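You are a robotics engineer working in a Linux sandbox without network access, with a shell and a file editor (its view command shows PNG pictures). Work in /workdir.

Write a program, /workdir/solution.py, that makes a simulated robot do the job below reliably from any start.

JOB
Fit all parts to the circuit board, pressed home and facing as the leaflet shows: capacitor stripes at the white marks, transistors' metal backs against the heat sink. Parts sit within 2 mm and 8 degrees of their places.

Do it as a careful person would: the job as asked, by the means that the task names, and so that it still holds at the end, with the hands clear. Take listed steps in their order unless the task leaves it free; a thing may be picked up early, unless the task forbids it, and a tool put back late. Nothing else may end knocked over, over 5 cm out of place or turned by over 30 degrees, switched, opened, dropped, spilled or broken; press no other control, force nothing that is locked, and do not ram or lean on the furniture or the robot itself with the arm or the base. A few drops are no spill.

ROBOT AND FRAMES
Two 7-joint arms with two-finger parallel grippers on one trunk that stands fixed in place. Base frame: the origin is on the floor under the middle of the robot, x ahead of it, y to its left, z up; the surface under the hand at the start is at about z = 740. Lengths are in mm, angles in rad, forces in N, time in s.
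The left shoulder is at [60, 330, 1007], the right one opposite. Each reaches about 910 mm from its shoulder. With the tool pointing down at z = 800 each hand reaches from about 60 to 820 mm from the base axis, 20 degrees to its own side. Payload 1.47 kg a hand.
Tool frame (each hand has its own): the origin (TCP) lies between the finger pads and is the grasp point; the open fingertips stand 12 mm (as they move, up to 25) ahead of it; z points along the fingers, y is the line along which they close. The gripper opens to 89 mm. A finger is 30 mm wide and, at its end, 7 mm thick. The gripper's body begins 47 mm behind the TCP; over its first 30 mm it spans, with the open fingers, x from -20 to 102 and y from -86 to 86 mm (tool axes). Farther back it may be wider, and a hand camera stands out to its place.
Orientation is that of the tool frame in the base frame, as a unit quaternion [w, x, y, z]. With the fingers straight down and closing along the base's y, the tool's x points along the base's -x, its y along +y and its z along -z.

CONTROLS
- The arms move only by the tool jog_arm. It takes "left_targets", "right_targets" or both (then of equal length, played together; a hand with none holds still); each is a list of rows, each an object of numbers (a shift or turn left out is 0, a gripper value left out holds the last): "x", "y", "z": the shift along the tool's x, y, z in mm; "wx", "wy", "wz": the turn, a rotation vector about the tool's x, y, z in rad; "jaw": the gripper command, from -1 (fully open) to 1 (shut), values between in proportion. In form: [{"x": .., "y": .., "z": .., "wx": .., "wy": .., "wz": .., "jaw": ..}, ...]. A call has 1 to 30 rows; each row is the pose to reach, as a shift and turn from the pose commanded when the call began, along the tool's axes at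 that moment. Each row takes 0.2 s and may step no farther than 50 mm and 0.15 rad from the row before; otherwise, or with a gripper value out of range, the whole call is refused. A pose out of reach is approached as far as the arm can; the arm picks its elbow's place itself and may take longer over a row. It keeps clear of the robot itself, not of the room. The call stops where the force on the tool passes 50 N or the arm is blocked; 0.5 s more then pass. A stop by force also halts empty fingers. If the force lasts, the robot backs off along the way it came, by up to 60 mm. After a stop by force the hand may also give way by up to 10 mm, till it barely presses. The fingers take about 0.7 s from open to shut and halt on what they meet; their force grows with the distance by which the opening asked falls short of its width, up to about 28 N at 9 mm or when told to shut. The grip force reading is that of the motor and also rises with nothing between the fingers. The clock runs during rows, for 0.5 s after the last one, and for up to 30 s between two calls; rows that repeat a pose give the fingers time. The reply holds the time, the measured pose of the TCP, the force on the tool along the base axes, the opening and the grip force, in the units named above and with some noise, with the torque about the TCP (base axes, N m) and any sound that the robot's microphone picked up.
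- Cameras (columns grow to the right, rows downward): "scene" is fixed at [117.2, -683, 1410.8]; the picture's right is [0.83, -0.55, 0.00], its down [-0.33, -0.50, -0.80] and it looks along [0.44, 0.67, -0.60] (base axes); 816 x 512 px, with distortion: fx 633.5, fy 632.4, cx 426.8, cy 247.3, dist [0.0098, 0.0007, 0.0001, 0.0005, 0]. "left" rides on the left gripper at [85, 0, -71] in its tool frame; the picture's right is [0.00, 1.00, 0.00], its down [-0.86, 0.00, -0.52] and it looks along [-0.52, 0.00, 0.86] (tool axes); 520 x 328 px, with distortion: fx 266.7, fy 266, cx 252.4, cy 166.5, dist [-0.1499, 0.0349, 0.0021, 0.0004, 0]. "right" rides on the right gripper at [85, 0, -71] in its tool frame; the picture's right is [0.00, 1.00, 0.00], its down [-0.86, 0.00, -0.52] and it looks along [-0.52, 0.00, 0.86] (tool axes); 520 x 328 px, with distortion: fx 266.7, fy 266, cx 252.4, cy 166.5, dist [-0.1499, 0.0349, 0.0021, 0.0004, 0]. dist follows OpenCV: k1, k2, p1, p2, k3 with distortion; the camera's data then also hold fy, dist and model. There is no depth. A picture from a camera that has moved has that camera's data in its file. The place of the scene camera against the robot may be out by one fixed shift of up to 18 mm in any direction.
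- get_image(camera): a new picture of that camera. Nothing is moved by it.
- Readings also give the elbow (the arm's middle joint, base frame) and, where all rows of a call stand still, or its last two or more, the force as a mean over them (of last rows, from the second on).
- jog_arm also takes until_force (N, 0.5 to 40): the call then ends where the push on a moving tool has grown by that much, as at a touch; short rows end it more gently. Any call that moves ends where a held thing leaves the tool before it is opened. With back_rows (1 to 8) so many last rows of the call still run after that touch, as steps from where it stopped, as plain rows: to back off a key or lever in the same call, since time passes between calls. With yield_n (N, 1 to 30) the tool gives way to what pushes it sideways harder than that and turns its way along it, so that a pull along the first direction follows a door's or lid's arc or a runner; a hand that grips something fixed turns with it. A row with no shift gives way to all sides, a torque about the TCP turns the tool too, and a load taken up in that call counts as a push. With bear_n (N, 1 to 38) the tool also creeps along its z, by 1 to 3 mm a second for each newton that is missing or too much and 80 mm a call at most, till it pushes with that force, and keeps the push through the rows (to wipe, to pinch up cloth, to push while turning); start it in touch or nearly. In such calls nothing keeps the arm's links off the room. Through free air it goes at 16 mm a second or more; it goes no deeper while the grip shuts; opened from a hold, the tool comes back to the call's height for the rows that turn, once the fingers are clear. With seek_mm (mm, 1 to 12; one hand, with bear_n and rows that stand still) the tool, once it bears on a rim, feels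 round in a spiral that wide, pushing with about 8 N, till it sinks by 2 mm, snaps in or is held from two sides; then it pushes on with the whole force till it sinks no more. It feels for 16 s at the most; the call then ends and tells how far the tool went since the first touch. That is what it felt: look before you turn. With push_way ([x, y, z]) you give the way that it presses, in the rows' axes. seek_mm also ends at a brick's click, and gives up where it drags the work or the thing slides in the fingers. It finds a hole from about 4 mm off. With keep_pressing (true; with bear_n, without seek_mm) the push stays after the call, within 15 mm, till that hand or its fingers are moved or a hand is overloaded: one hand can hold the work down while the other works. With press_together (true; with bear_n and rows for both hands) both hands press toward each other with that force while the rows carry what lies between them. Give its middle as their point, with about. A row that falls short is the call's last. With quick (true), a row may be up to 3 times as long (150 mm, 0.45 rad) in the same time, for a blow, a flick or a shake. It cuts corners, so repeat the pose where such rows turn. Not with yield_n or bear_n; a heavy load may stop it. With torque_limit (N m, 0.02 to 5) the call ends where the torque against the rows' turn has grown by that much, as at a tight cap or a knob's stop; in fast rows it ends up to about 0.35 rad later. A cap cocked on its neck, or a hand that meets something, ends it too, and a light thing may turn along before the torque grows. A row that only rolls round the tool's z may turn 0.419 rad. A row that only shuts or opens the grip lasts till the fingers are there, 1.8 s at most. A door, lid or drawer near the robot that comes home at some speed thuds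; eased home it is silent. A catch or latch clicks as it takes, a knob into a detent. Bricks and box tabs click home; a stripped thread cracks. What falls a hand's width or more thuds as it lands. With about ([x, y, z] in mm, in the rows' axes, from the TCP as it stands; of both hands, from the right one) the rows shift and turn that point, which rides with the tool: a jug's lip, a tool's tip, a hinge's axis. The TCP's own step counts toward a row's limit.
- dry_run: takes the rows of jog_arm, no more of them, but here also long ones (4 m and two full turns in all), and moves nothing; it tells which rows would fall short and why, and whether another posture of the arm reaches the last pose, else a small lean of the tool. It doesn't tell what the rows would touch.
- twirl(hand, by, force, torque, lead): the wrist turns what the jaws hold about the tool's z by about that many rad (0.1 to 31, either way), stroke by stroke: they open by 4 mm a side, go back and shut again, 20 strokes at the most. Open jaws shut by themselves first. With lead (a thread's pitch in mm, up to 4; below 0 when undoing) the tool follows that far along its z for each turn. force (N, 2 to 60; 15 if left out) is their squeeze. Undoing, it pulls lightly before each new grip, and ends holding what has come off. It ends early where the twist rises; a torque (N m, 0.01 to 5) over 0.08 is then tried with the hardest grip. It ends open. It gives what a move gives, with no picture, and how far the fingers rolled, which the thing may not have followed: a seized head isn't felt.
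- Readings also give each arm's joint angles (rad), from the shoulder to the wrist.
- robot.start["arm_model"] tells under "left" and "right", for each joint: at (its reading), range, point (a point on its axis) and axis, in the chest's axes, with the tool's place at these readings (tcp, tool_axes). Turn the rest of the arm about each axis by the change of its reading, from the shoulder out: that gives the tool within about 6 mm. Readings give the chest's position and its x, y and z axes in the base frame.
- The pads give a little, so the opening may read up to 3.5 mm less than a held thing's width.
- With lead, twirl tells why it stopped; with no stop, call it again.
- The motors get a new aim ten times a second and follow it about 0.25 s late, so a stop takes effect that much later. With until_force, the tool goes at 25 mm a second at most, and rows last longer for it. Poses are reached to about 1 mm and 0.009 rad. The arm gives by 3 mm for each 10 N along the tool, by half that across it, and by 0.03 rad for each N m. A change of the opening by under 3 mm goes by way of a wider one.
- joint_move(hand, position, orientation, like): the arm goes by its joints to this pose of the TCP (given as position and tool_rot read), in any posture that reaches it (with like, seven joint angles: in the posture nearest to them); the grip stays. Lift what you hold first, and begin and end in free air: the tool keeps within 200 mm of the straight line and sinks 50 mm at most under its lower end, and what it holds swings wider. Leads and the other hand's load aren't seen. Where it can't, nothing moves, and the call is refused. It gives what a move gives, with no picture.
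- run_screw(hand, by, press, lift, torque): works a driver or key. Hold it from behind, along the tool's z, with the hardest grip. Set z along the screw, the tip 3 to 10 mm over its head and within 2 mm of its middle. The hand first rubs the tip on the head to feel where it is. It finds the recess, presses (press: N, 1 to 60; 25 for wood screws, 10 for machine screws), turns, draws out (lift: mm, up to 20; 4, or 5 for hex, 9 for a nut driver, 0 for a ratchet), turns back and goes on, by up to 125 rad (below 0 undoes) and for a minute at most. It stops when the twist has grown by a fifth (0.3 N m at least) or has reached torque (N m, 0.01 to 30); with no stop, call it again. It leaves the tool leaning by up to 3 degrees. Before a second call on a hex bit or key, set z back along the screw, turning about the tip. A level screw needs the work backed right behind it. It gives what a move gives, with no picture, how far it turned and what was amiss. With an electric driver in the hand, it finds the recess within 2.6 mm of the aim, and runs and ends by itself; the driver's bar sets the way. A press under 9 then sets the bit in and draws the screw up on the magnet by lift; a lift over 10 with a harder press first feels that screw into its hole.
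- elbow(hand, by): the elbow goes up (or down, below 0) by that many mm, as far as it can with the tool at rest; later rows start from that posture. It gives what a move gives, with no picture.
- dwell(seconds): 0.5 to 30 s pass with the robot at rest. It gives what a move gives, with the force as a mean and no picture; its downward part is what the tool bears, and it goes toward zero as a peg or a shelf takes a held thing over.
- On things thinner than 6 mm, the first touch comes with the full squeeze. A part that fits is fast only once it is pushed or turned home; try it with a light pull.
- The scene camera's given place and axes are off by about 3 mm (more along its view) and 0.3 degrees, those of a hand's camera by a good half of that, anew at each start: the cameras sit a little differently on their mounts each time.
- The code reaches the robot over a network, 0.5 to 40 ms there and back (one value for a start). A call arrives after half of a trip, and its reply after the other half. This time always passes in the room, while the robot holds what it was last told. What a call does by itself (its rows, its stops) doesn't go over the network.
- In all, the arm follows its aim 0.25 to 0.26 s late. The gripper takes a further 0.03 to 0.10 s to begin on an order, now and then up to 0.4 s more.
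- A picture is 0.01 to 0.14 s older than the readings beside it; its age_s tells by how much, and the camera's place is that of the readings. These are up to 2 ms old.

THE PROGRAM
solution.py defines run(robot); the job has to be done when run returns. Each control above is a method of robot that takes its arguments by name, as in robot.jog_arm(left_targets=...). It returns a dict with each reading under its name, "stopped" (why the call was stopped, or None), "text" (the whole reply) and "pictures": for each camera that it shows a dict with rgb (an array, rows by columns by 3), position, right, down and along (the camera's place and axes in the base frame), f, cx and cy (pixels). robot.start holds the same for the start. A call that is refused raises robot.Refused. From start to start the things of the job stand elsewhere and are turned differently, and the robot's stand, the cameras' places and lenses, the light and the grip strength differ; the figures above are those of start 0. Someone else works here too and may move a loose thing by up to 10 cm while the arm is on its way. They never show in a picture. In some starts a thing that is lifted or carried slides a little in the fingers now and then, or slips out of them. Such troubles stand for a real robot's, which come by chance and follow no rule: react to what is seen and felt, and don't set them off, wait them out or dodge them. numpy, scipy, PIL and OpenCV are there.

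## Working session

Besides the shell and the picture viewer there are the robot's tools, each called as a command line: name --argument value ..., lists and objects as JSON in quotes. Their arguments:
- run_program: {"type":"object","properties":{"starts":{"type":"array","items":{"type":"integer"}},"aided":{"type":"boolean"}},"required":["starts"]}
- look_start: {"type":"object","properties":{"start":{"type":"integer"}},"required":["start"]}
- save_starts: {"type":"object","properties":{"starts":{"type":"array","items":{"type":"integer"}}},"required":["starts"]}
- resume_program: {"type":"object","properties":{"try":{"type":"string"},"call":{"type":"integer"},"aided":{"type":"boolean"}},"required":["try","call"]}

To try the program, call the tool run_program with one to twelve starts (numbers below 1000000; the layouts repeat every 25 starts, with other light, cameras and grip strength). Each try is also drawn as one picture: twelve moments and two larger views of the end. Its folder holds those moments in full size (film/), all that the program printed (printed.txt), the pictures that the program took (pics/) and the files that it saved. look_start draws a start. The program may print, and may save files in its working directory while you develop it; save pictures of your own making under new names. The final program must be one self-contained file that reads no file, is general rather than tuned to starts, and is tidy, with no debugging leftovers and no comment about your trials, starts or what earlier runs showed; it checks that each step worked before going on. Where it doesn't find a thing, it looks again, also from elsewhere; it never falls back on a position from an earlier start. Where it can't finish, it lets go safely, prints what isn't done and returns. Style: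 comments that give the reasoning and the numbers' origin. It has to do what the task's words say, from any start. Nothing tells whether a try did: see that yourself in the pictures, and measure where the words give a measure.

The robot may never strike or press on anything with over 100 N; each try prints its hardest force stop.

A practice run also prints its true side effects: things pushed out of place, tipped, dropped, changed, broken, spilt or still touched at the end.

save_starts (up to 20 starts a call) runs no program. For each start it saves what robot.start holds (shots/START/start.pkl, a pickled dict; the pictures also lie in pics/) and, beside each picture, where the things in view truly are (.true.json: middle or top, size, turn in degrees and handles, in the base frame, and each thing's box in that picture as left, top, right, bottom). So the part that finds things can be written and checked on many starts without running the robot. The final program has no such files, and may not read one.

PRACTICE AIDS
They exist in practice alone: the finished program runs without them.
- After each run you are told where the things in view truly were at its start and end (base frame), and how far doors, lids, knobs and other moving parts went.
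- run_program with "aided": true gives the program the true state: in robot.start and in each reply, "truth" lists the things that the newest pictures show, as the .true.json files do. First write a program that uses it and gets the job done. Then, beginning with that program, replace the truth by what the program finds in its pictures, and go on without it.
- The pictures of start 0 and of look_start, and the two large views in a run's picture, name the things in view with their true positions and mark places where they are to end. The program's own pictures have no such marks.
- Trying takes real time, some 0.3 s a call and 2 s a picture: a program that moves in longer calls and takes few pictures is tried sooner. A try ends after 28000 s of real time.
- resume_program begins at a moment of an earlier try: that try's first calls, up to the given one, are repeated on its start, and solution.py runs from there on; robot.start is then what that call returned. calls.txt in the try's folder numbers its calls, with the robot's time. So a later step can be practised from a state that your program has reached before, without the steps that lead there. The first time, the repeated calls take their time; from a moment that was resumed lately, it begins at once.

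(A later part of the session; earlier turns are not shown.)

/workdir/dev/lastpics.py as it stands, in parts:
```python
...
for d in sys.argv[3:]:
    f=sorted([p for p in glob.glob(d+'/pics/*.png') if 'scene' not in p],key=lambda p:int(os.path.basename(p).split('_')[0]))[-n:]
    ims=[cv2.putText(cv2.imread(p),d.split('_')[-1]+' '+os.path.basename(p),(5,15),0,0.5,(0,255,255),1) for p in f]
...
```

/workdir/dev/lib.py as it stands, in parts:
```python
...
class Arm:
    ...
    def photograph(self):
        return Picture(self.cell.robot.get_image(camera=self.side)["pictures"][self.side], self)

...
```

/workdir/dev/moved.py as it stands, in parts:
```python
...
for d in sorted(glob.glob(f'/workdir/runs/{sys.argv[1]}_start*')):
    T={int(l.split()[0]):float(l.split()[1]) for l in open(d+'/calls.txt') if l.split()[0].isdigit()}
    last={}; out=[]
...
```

View /tmp/o.png

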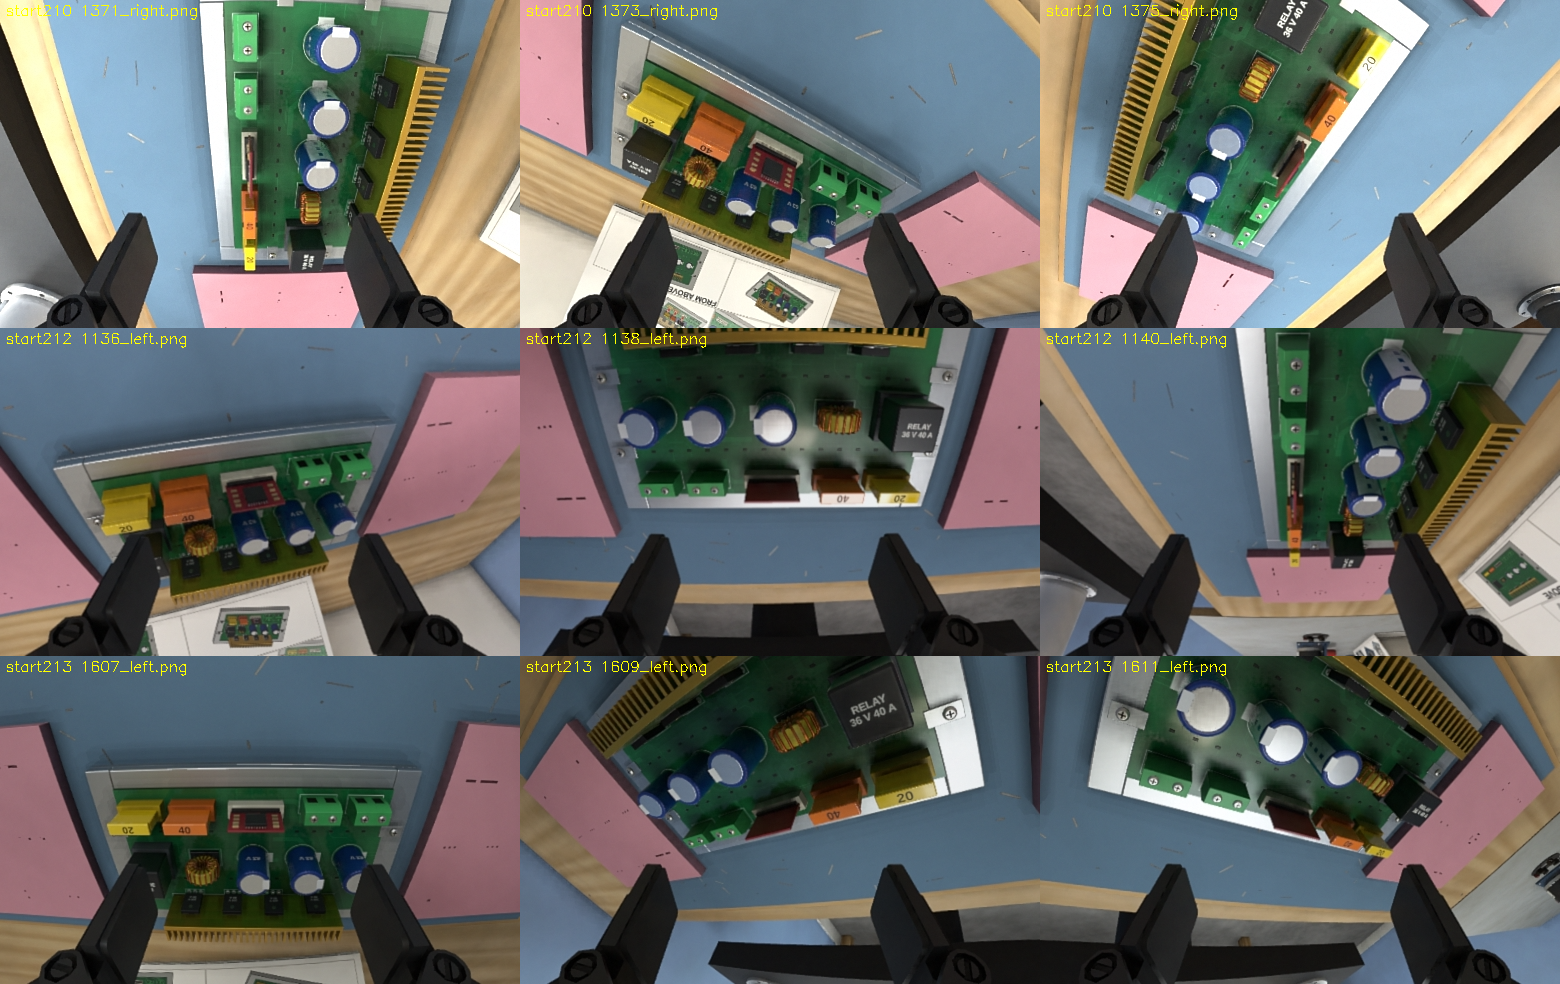

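View /workdir/runs/034_start217/film.png

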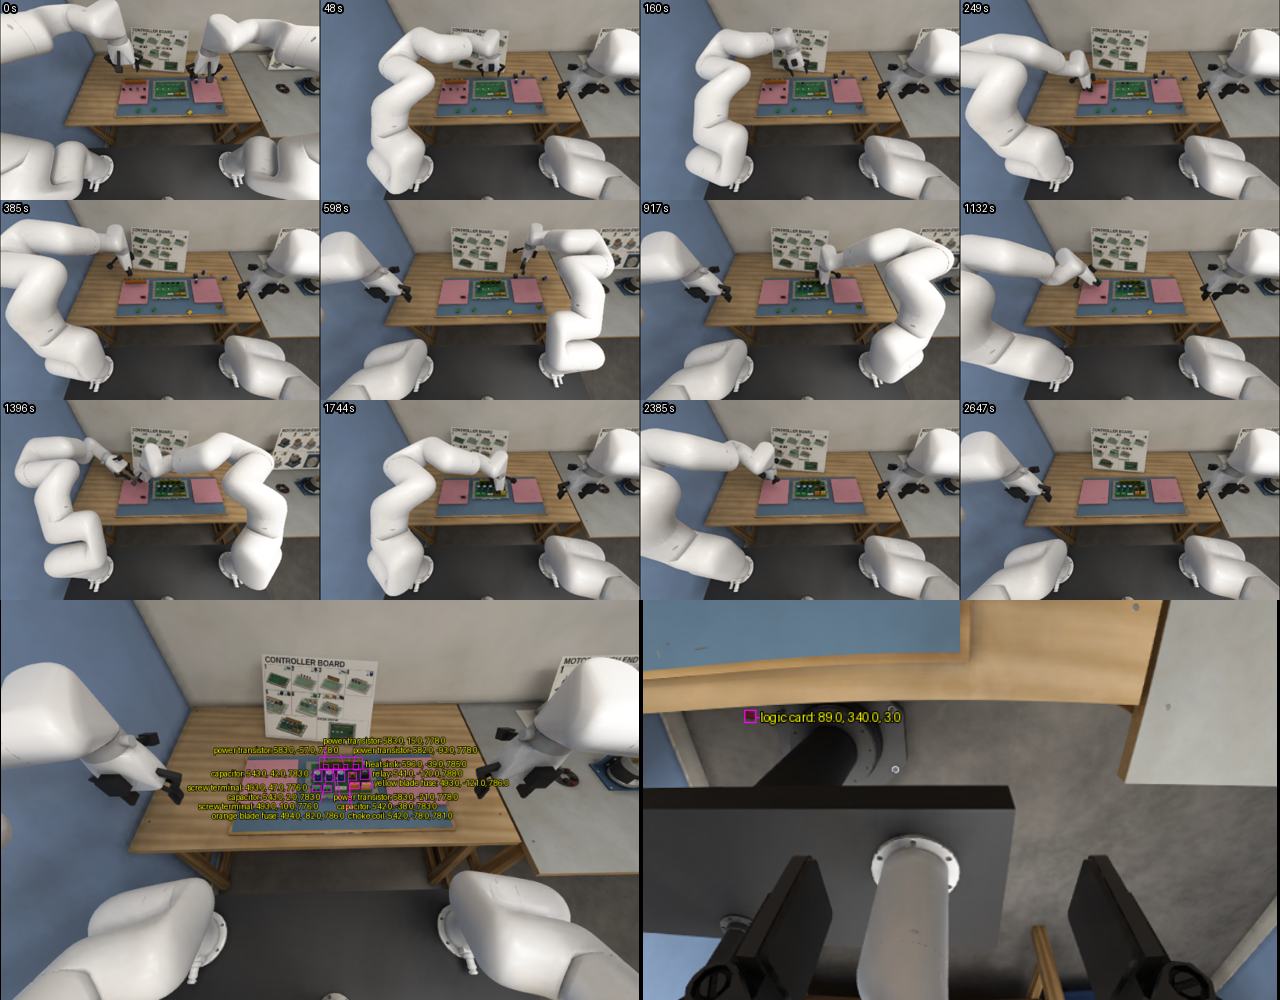

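```bash
cd /workdir; cat > dev/sheet.py <<'E'
# sheet.py dir t0 t1 [width] : the program's pictures between two robot times
import sys,glob,os,cv2,json,numpy as np
d,t0,t1=sys.argv[1],float(sys.argv[2]),float(sys.argv[3]); W=int(sys.argv[4]) if len(sys.argv)>4 else 260
calls=[l.split() for l in open(d+'/calls.txt')]; gi=[(int(c[0]),float(c[1])) for c in calls if c[-1]=='get_image']
f=sorted(glob.glob(d+'/pics/*.png'),key=lambda p:int(os.path.basename(p).split('_')[0])); f=[p for p in f if not os.path.basename(p).startswith('000_')]
print(len(f),len(gi)); ims=[]
for p,(n,t) in zip(f,gi):
    if t0<=t<=t1:
        im=cv2.resize(cv2.imread(p),(W,W*328//520),interpolation=cv2.INTER_AREA)
        ims.append(cv2.putText(im,f"c{n} {t:.0f}s {os.path.basename(p)[:-4]}",(3,12),0,0.42,(0,255,255),1))
k=1560//W
while len(ims)%k: ims.append(ims[0]*0)
cv2.imwrite('/tmp/o.png',np.vstack([np.hstack(ims[i:i+k]) for i in range(0,len(ims),k)]))
E
python3 dev/sheet.py runs/034_start217 1060 1330; grep -n "def kinds_in_order" -A12 src/m2*.py
```

```text
440 440
228:def kinds_in_order():
229-    """The kinds of parts in the order of the leaflet's steps."""
230-    return [transistor(), heat_sink(), capacitor(), relay(), choke(), terminal(),
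231-            fuse("yellow fuse", YELLOW, -83), fuse("orange fuse", ORANGE, -44), logic_card()]
232-
233-
234-class Part:
235-    """One part, where it was last seen."""
236-
237-    def __init__(self, kind, T):
238-        self.kind, self.pose = kind, T
239-        self.home = None  # its place on the board, once it is fitted
240-        self.lead = 0.0  # how sure it is which way it faces
```

View /tmp/o.png

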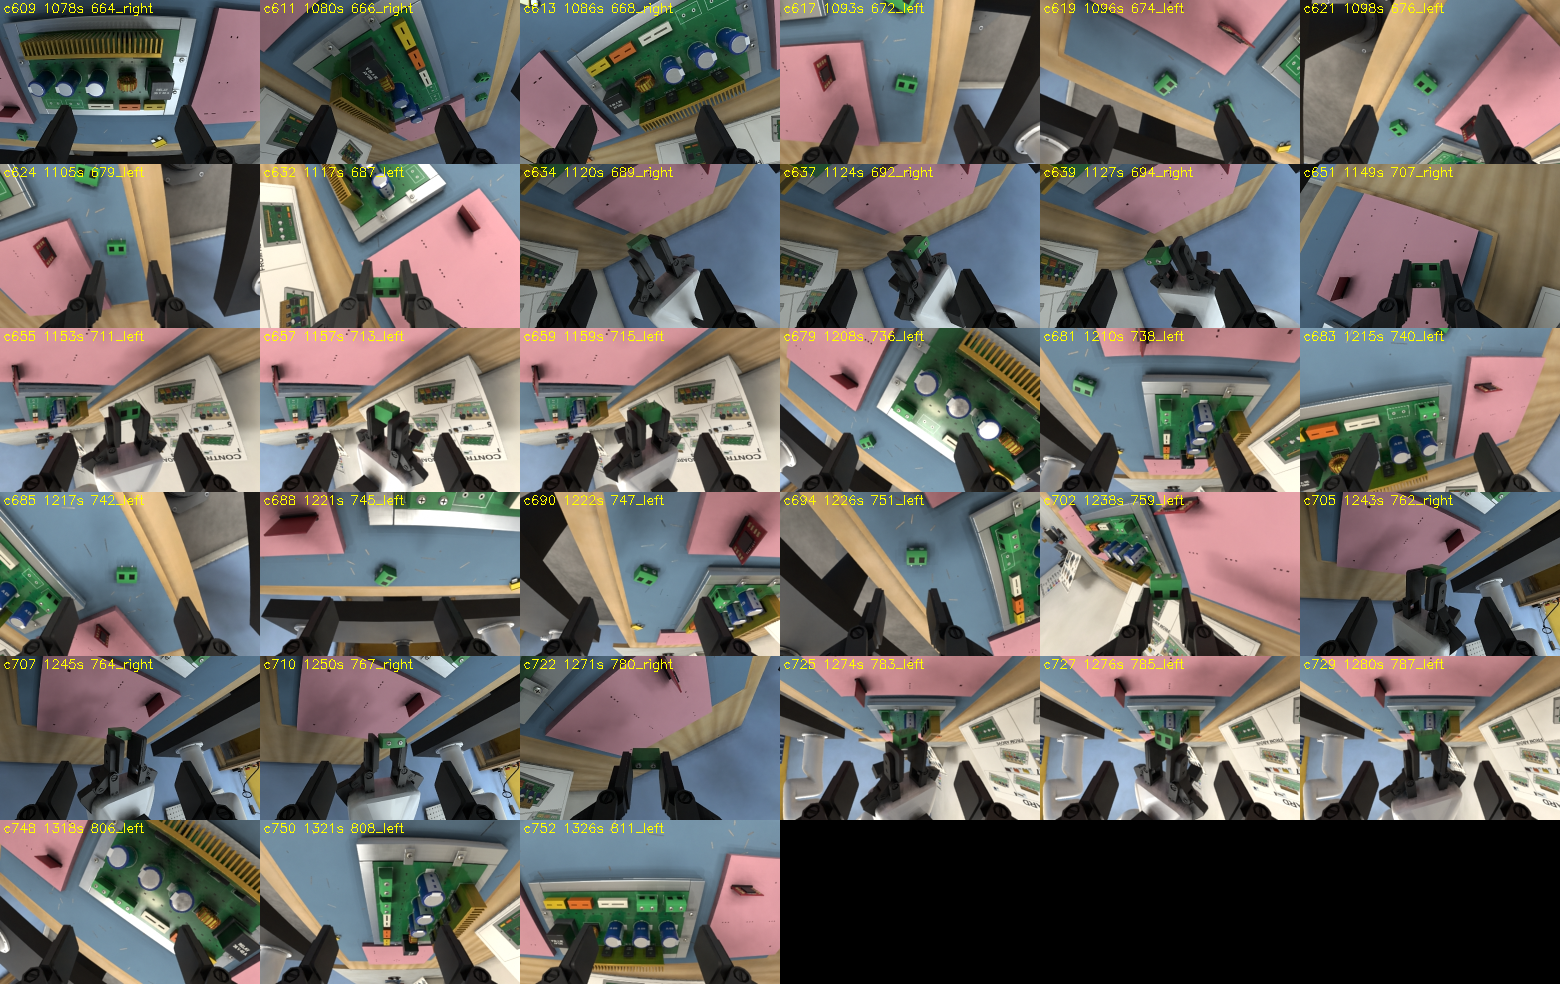

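```bash
cd /workdir; python3 dev/sheet.py runs/034_start217 1520 1800
```

```text
440 440
```

View /tmp/o.png

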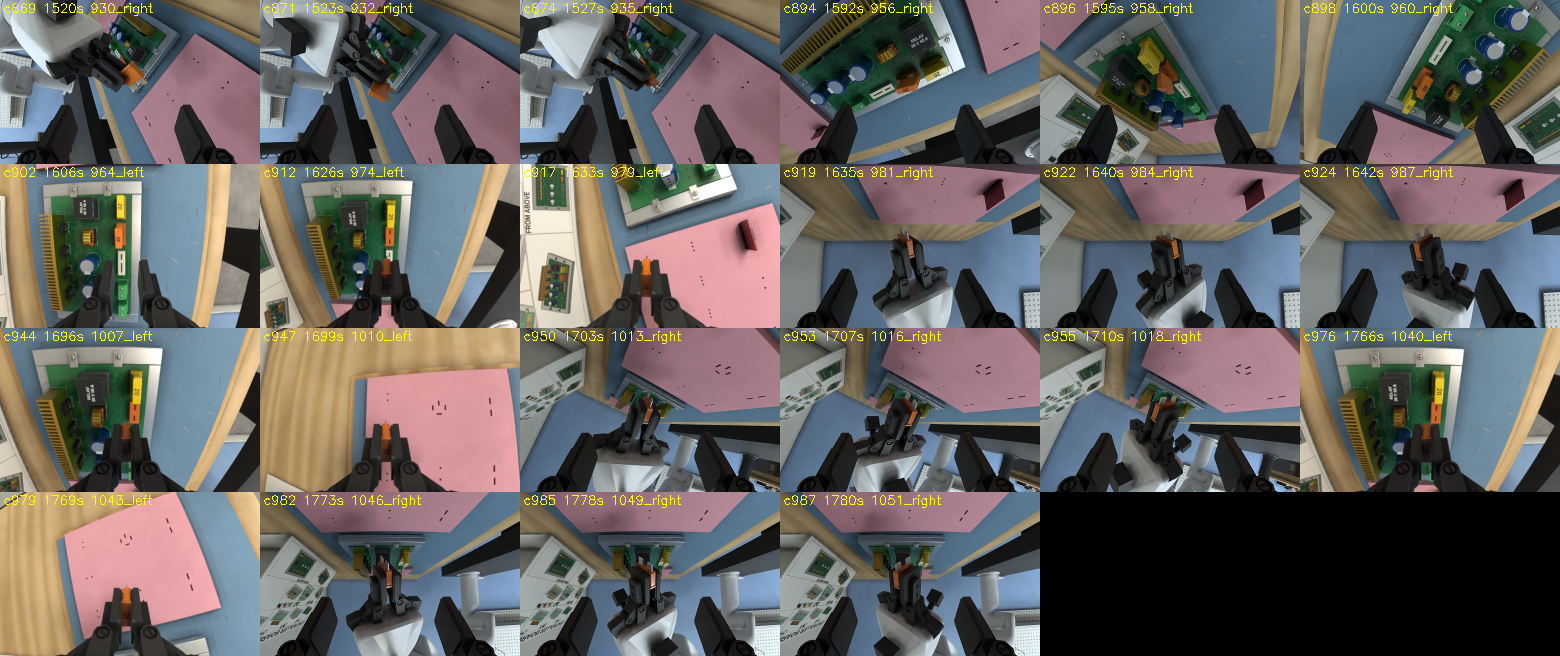

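```bash
cd /workdir; python3 dev/sheet.py runs/034_start217 1800 2200
```

```text
440 440
```

View /tmp/o.png

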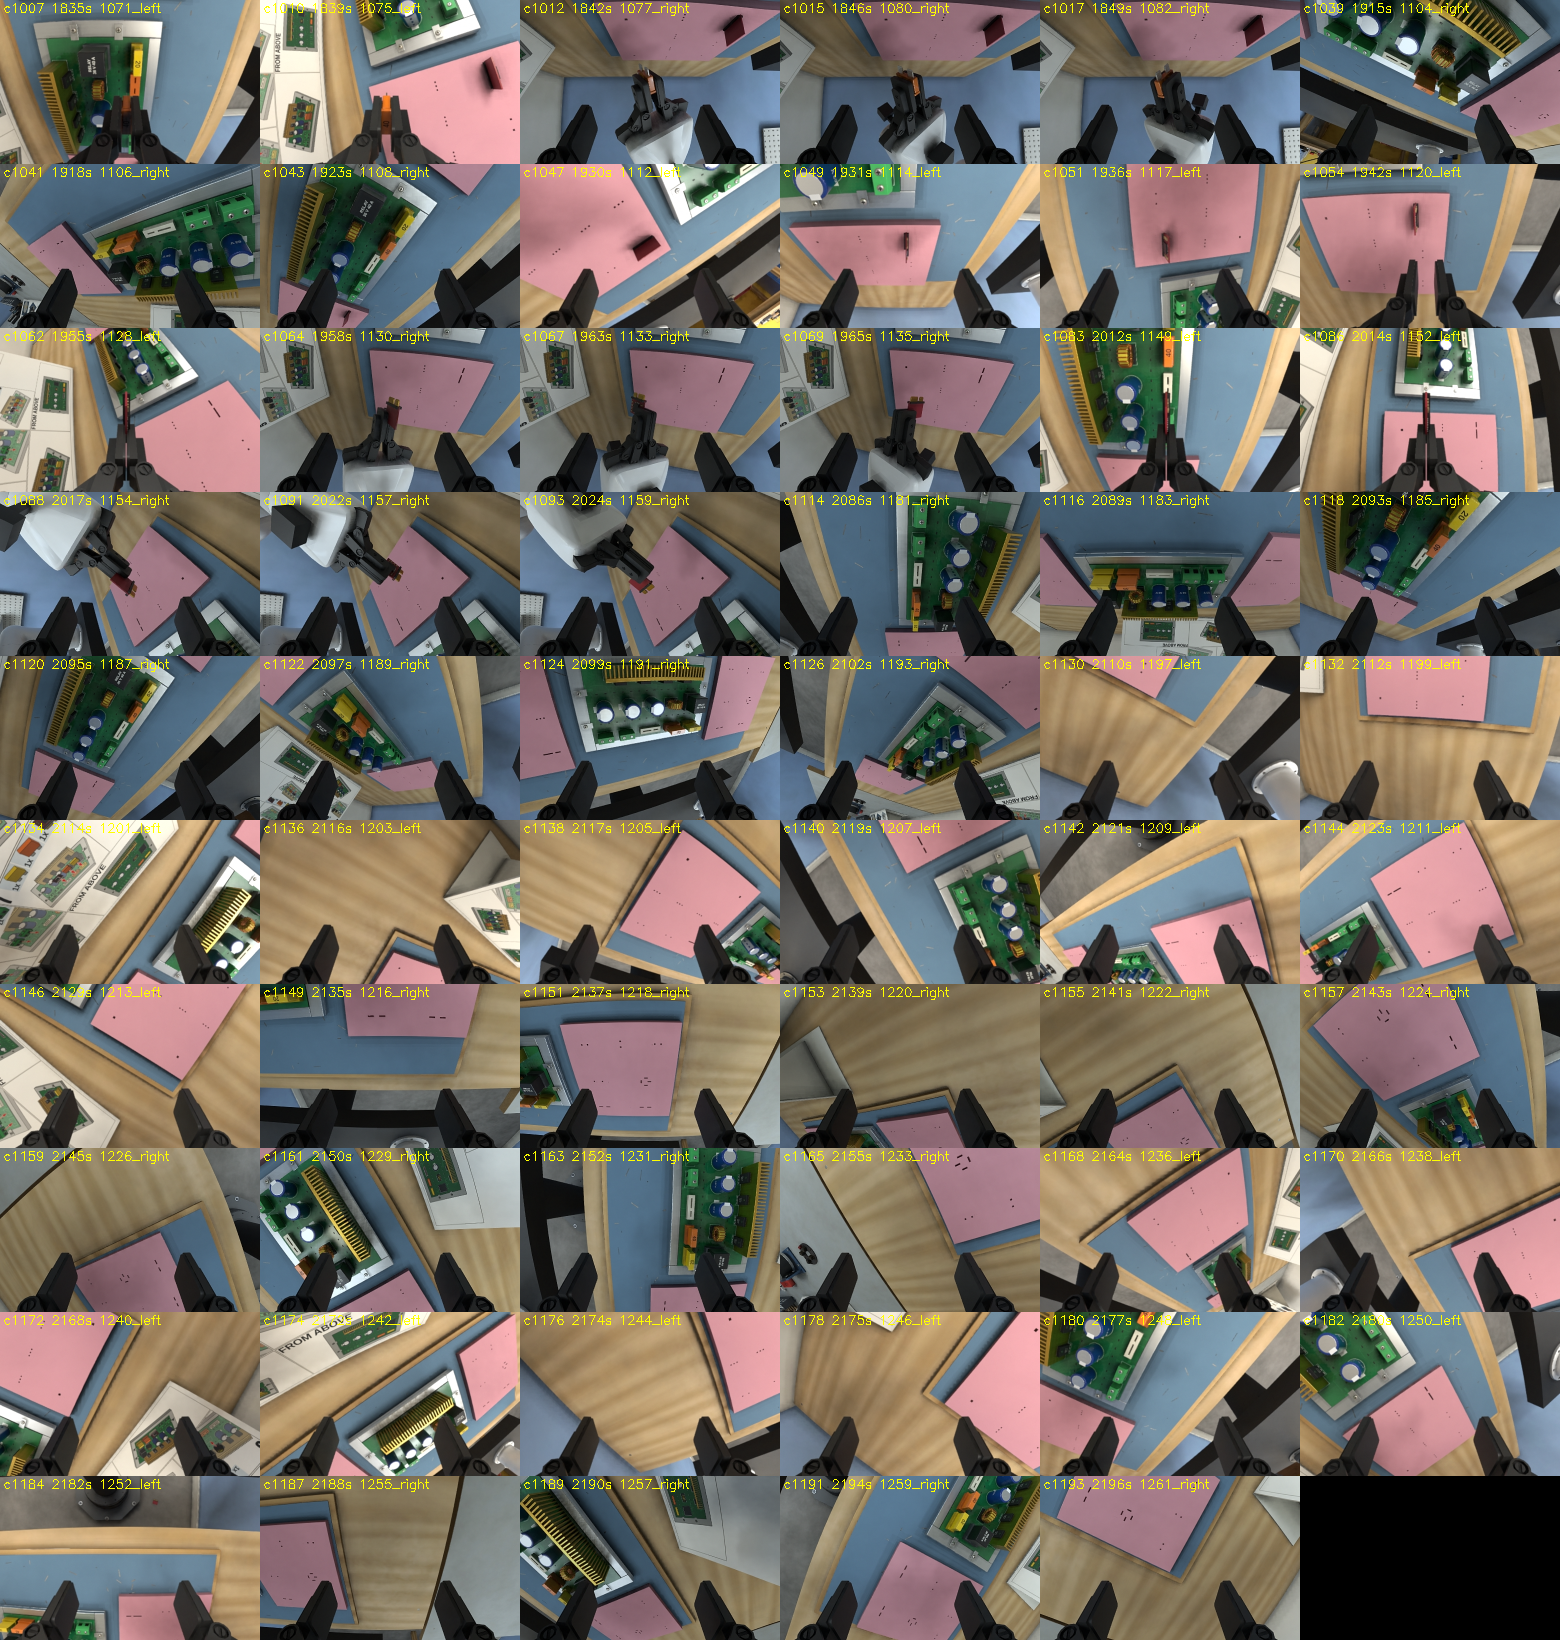

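```bash
cd /workdir; cp solution.py /tmp/solution_033.py; sed -n '874,896p;1069,1115p' runs/034_start217/calls.txt | awk '{printf "%s %s %s | ", $1,$2,substr($4,1,3)}'; echo; cat src/m6*.py
```

```text
874 1527.4 get | 875 1529.6 joi | 876 1532.7 joi | 877 1535.4 joi | 878 1537.7 jog | 879 1538.6 jog | 880 1540.1 jog | 881 1543.0 jog | 882 1559.8 jog | 883 1571.8 jog | 884 1573.9 jog | 885 1576.1 jog | 886 1578.2 jog | 887 1580.3 jog | 888 1581.6 jog | 889 1583.4 jog | 890 1584.3 jog | 891 1587.4 jog | 892 1590.4 joi | 893 1592.5 joi | 894 1592.5 get | 895 1594.7 joi | 896 1594.7 get | 1069 1965.1 get | 1070 1968.6 joi | 1071 1971.4 joi | 1072 1973.5 joi | 1073 1975.8 jog | 1074 1976.8 jog | 1075 1978.2 jog | 1076 1981.1 jog | 1077 1997.8 jog | 1078 2005.2 jog | 1079 2007.3 jog | 1080 2008.8 jog | 1081 2010.3 jog | 1082 2011.5 jog | 1083 2011.5 get | 1084 2013.7 joi | 1085 2014.5 joi | 1086 2014.5 get | 1087 2017.0 joi | 1088 2017.0 get | 1089 2019.4 joi | 1090 2021.7 joi | 1091 2021.7 get | 1092 2023.9 joi | 1093 2023.9 get | 1094 2026.3 joi | 1095 2028.5 joi | 1096 2030.3 joi | 1097 2032.4 joi | 1098 2034.7 jog | 1099 2035.6 jog | 1100 2037.2 jog | 1101 2040.1 jog | 1102 2056.8 jog | 1103 2065.2 jog | 1104 2067.3 jog | 1105 2069.4 jog | 1106 2071.5 jog | 1107 2073.7 jog | 1108 2075.8 jog | 1109 2077.2 jog | 1110 2078.4 jog | 1111 2081.6 jog | 1112 2083.7 joi | 1113 2086.4 joi | 1114 2086.4 get | 1115 2089.1 joi | 


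# ---------------------------------------------------------------- the workplace

class Cell:
    """The robot, and all that is known about the things on the bench."""

    def __init__(self, robot):
        self.robot, self.readings = robot, robot.start
        self.left, self.right = self.arms = [Arm(self, "left"), Arm(self, "right")]
        self.left.other, self.right.other = self.right, self.left
        self.kinds, self.parts = kinds_in_order(), []
        self.gone = {}  # for a kind, where a part of it was before it fell or was moved
        self.blanks = []  # kinds and places where a part was thought to be, and wasn't
        self.jams = []  # places where a part stuck in the foam
        self.snapped = False  # whether a part was heard to snap home
        self.bare_board = None  # its print, as first seen
        self.bench = self.leaflet = np.zeros((0, 4, 4))
        # Where the hands don't go for lack of knowledge: at first, low over the bench and into its far half.
        self.unexplored = np.array([box((200, 1200), (-900, 900), (-90, 60)), box((660, 1200), (-900, 900), (0, 260))])

    def command(self, name, **arguments):
        """Moves the robot, and notices a snap or a part that has left the fingers."""
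        try:
            reply = self.readings = getattr(self.robot, name)(**arguments)
        except self.robot.Refused as refusal:
            raise NoWay(f"the robot refused a move: {refusal}") from refusal
        self.snapped |= "snap" in reply["text"]
        arm = self.holder()
        if arm and arm.width < 0.5 * arm.held_width - 0.3:
            arm.held.pose = arm.tool @ arm.grip
            self.forget(arm.held)
            arm.held = None
            raise Setback("it slipped out of the fingers")
        if name == "joint_move" and "left the tool" in (reply["stopped"] or "") and not arm:
            return self.command(name, **arguments)  # late news of a slip that was noticed before
        return reply

    def holder(self):
        return next((arm for arm in self.arms if arm.held), None)

    def jammed(self, part):
        return part.standing and any(norm(part.middle - at) < 22 for at in self.jams)

    def forget(self, part):
        self.parts.remove(part)
        self.gone[part.kind] = np.r_[part.middle[:2], support(part.middle) + 10]

    def fixed(self):
        """The bench, the leaflet and the scene camera."""
        camera = apply(inv(self.right.base), self.robot.start["pictures"]["scene"]["position"])
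        return np.concatenate([self.bench, self.leaflet, box(*(camera[:, None] + [-40, 40]))[None]])

    def things(self, but=None):
        """The boxes of all that stands on the bench."""
        held = [arm.held for arm in self.arms]
        return np.concatenate([self.fixed()] + [p.boxes() for p in self.parts if p is not but and p not in held])

    def obstacles(self):
        return np.concatenate([self.things(), self.unexplored])

    def loose(self, but):
        return np.concatenate([np.zeros((0, 4, 4))] + [p.boxes() for p in self.parts if not p.fitted and p is not but])

    def nearer_arm(self, point):
        return min(self.arms, key=lambda arm: norm(point - arm.shoulder))

    def find_board(self):
        """Looks from above till the board shows, and takes its frame for both arms."""
        for arm in self.arms:
            arm.draw_elbow_in()
        for x, y, lean in ((420, 0, -12), (420, -150, 0), (420, 150, 0), (330, 0, -25), (520, 0, -20)):
            arm = self.left if y > 0 else self.right
            # The camera is on the robot's side of the hand, so that it looks down and ahead.
            T = pose(turn(-rad(lean) * Y) @ DOWN, (x, y, 320))
            for picture in arm.photograph_from([T], arm.solve(T[None])[0]):
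                for board in rough_board_poses(picture)[:1]:
                    for a in self.arms:
                        a.set_frames(a.base @ board, a.mount)
                    self.bench = np.concatenate([BENCH, ROOM])
                    self.unexplored = np.concatenate([LOOSE_LAYER, LEAFLET_ROOM])
                    return arm
        raise Setback("the circuit board was not found")

    def calibrate(self, arm):
        """Five views of the board with the wrist turned far apart fix the camera's place on the hand."""
        pictures, taken = [], []
        for count in (5, 3, 3):
            T, views, q, cost = arm.viewpoints(np.zeros(3), 215, (0, 15, 30))
            features = np.c_[T[:, :3, 0], 1.5 * views]
            k = spread_out(features, cost - 3 * views[:, 2] ** 2, count, taken, 2.0)
            taken += list(features[k])
            pictures += arm.photograph_from(T[k], q[k])
            if calibrate(arm, pictures) >= 4:
                return pictures
        raise Setback(f"the {arm.side} camera could not be calibrated on the board")

    def overview(self, arm, scatter=0.0):
        """Pictures of the arm's half of the bench, each from another side than its neighbours."""
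        poses, joints, taken = [], [], []
        for x, y in ((-130, 70), (-130, 230), (-120, 400), (20, 420), (-10, 300), (0, 170),
                     (150, 70), (160, 230), (150, 390)):
            place = np.array([x, arm.sign * y, MAT_TOP]) + RANDOM.normal(0, scatter, 3) * (1, 1, 0)
            T, views, q, cost = arm.viewpoints(place, 250, (0, 20))
            cost += RANDOM.normal(0, scatter / 60, len(T)) - 3 * views[:, 2] ** 2  # steep views are best
            for k in spread_out(views, cost, 1, taken[-2:], 0.6):
                poses.append(T[k])
                joints.append(q[k])
                taken.append(views[k])
        return arm.photograph_from(poses, joints)

    def survey(self):
        """Finds the board, the leaflet and the parts."""
        first, of_board, pictures = self.find_board(), [], []
        for arm in (first, first.other):
            of_board += self.calibrate(arm)
            own = self.overview(arm)
            arm.balance = colour_balance(own)
            pictures += of_board[-5::3] + own
        self.bare_board = board_print(of_board, BENCH)
        T, sureness = find_leaflet(pictures)
        if sureness > 0.5:
            self.leaflet, self.unexplored = placed(T, LEAFLET), LOOSE_LAYER
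        self.take_stock(pictures)

    def follow_board(self, pictures):
        """The fixture and its tray stand loose. If these pictures show that they were dragged, the frame goes along.

        A board that has not moved seems to have by up to 1.5 mm; pins find their holes from farther off than that.
        """
        T, likeness = board_movement(self.bare_board, board_print(pictures, self.things()))
        if likeness > 0.17 and norm(apply(T, RING_POINTS) - RING_POINTS, axis=1).max() > 2:
            self.leaflet = placed(inv(T), self.leaflet)
            for arm in self.arms:
                arm.set_frames(arm.base @ T, arm.mount)

    def take_stock(self, pictures):
        """Finds all loose parts anew in pictures of the whole bench."""
        self.parts, self.blanks = [p for p in self.parts if p.fitted], []
        wanted = {kind: len(kind.homes) - sum(p.kind is kind for p in self.parts) for kind in self.kinds}
        self.parts += find_parts(wanted, pictures, self.things())

    def bench_pictures(self):
        return self.overview(self.left, 35) + self.overview(self.right, 35)

    def close_pictures(self, place, radius, count=3):
        """Pictures of a place from different sides, as close as the open hand can safely come."""
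        arm, pictures = self.nearer_arm(place), []
        for arm, distance in itertools.product((arm, arm.other), 165 + 0.65 * radius + np.array([0, 50])):
            T, views, q, cost = arm.viewpoints(place, distance)
            others = self.things()
            others = others[norm(others[:, :3, 3] - place, axis=1) > 0.6 * radius]
            # Views that something stands in the way of cost more.
            cost += [3 * np.mean(cast(eye, unit(place + 8 * AROUND[100::20] - eye), others)[0] < distance - radius)
                     for eye in apply(T, CAMERA)]
            k = spread_out(views, cost + RANDOM.normal(0, 0.3, len(T)), count - len(pictures))
            pictures += arm.photograph_from(T[k], q[k])
            if len(pictures) == count:
                break
        return pictures

    def look_at(self, part, least):
        """Measures a loose part and its neighbours from close by; False, and forgotten, if it isn't there."""
        pictures = []
        for _ in range(2):  # a second look where the first leaves doubt
            pictures += self.close_pictures(part.middle, part.kind.radius)
            for p in self.parts:
                near = norm(p.middle - part.middle) < p.kind.radius + part.kind.radius + 30
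                if near and p is not part and not p.fitted:
                    fit = locate(p.kind, p.middle, pictures, self.things(but=p), seeds=[p.pose])
                    p.pose = fit.pose if fit and fit.quality > 0.9 else p.pose
            fit = locate(part.kind, part.middle, pictures, self.things(but=part), seeds=[part.pose])
            if not fit or fit.quality < 0.5 or fit.quality > 1.1 and fit.lead > SURE / 2:
                break
        if fit and fit.quality > least:
            part.pose, part.lead = fit.pose, min(fit.lead, 5 * SURE)
            return True
        self.give_up(part)
        return False

    def give_up(self, part):
        self.blanks.append((part.kind, part.middle))
        self.forget(part)

    def search(self, kind, pictures, least):
        """A part that these pictures hint at and a close look bears out, or None."""
        for part in find_parts({kind: 3}, pictures, self.things(), 0.6, [at for k, at in self.blanks if k is kind]):
            self.parts.append(part)
            there = self.look_at(part, least)
            self.gone.pop(kind, None)
            if there:
                return part
        return None

    def known_part(self, kind, least):
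        """A loose part of this kind, of those seen so far. One that is gone can't be far, and may be in the way."""
        while True:
            if kind in self.gone:
                part = (self.search(kind, self.close_pictures(self.gone.pop(kind), 140, 4), least)
                        or self.search(kind, self.bench_pictures(), least))
                if part:
                    return part
            parts = [p for p in self.parts if p.kind is kind and not p.fitted]
            if not parts:
                return None
            # What lies on the board goes first, then what lies clear of the others.
            part = min(parts, key=lambda p: p.setbacks - 9 * (support(p.middle) > FOAM_TOP)
                       - gaps(p.boxes()[None], self.loose(p), 15)[0] / 20)
            if self.look_at(part, least):
                return part

    def next_part(self, kind):
        """A loose part of this kind, just measured; None if none is found on the whole bench."""
        part = self.known_part(kind, 0.9)
        for least in (0.9, 0.8, 0.65):  # the later, the poorer a likeness is worth a try
            if not part:
                pictures = self.bench_pictures()
                self.take_stock(pictures)  # it may have been taken for something else
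                part = self.known_part(kind, least) or self.search(kind, pictures, least)
        return part
```

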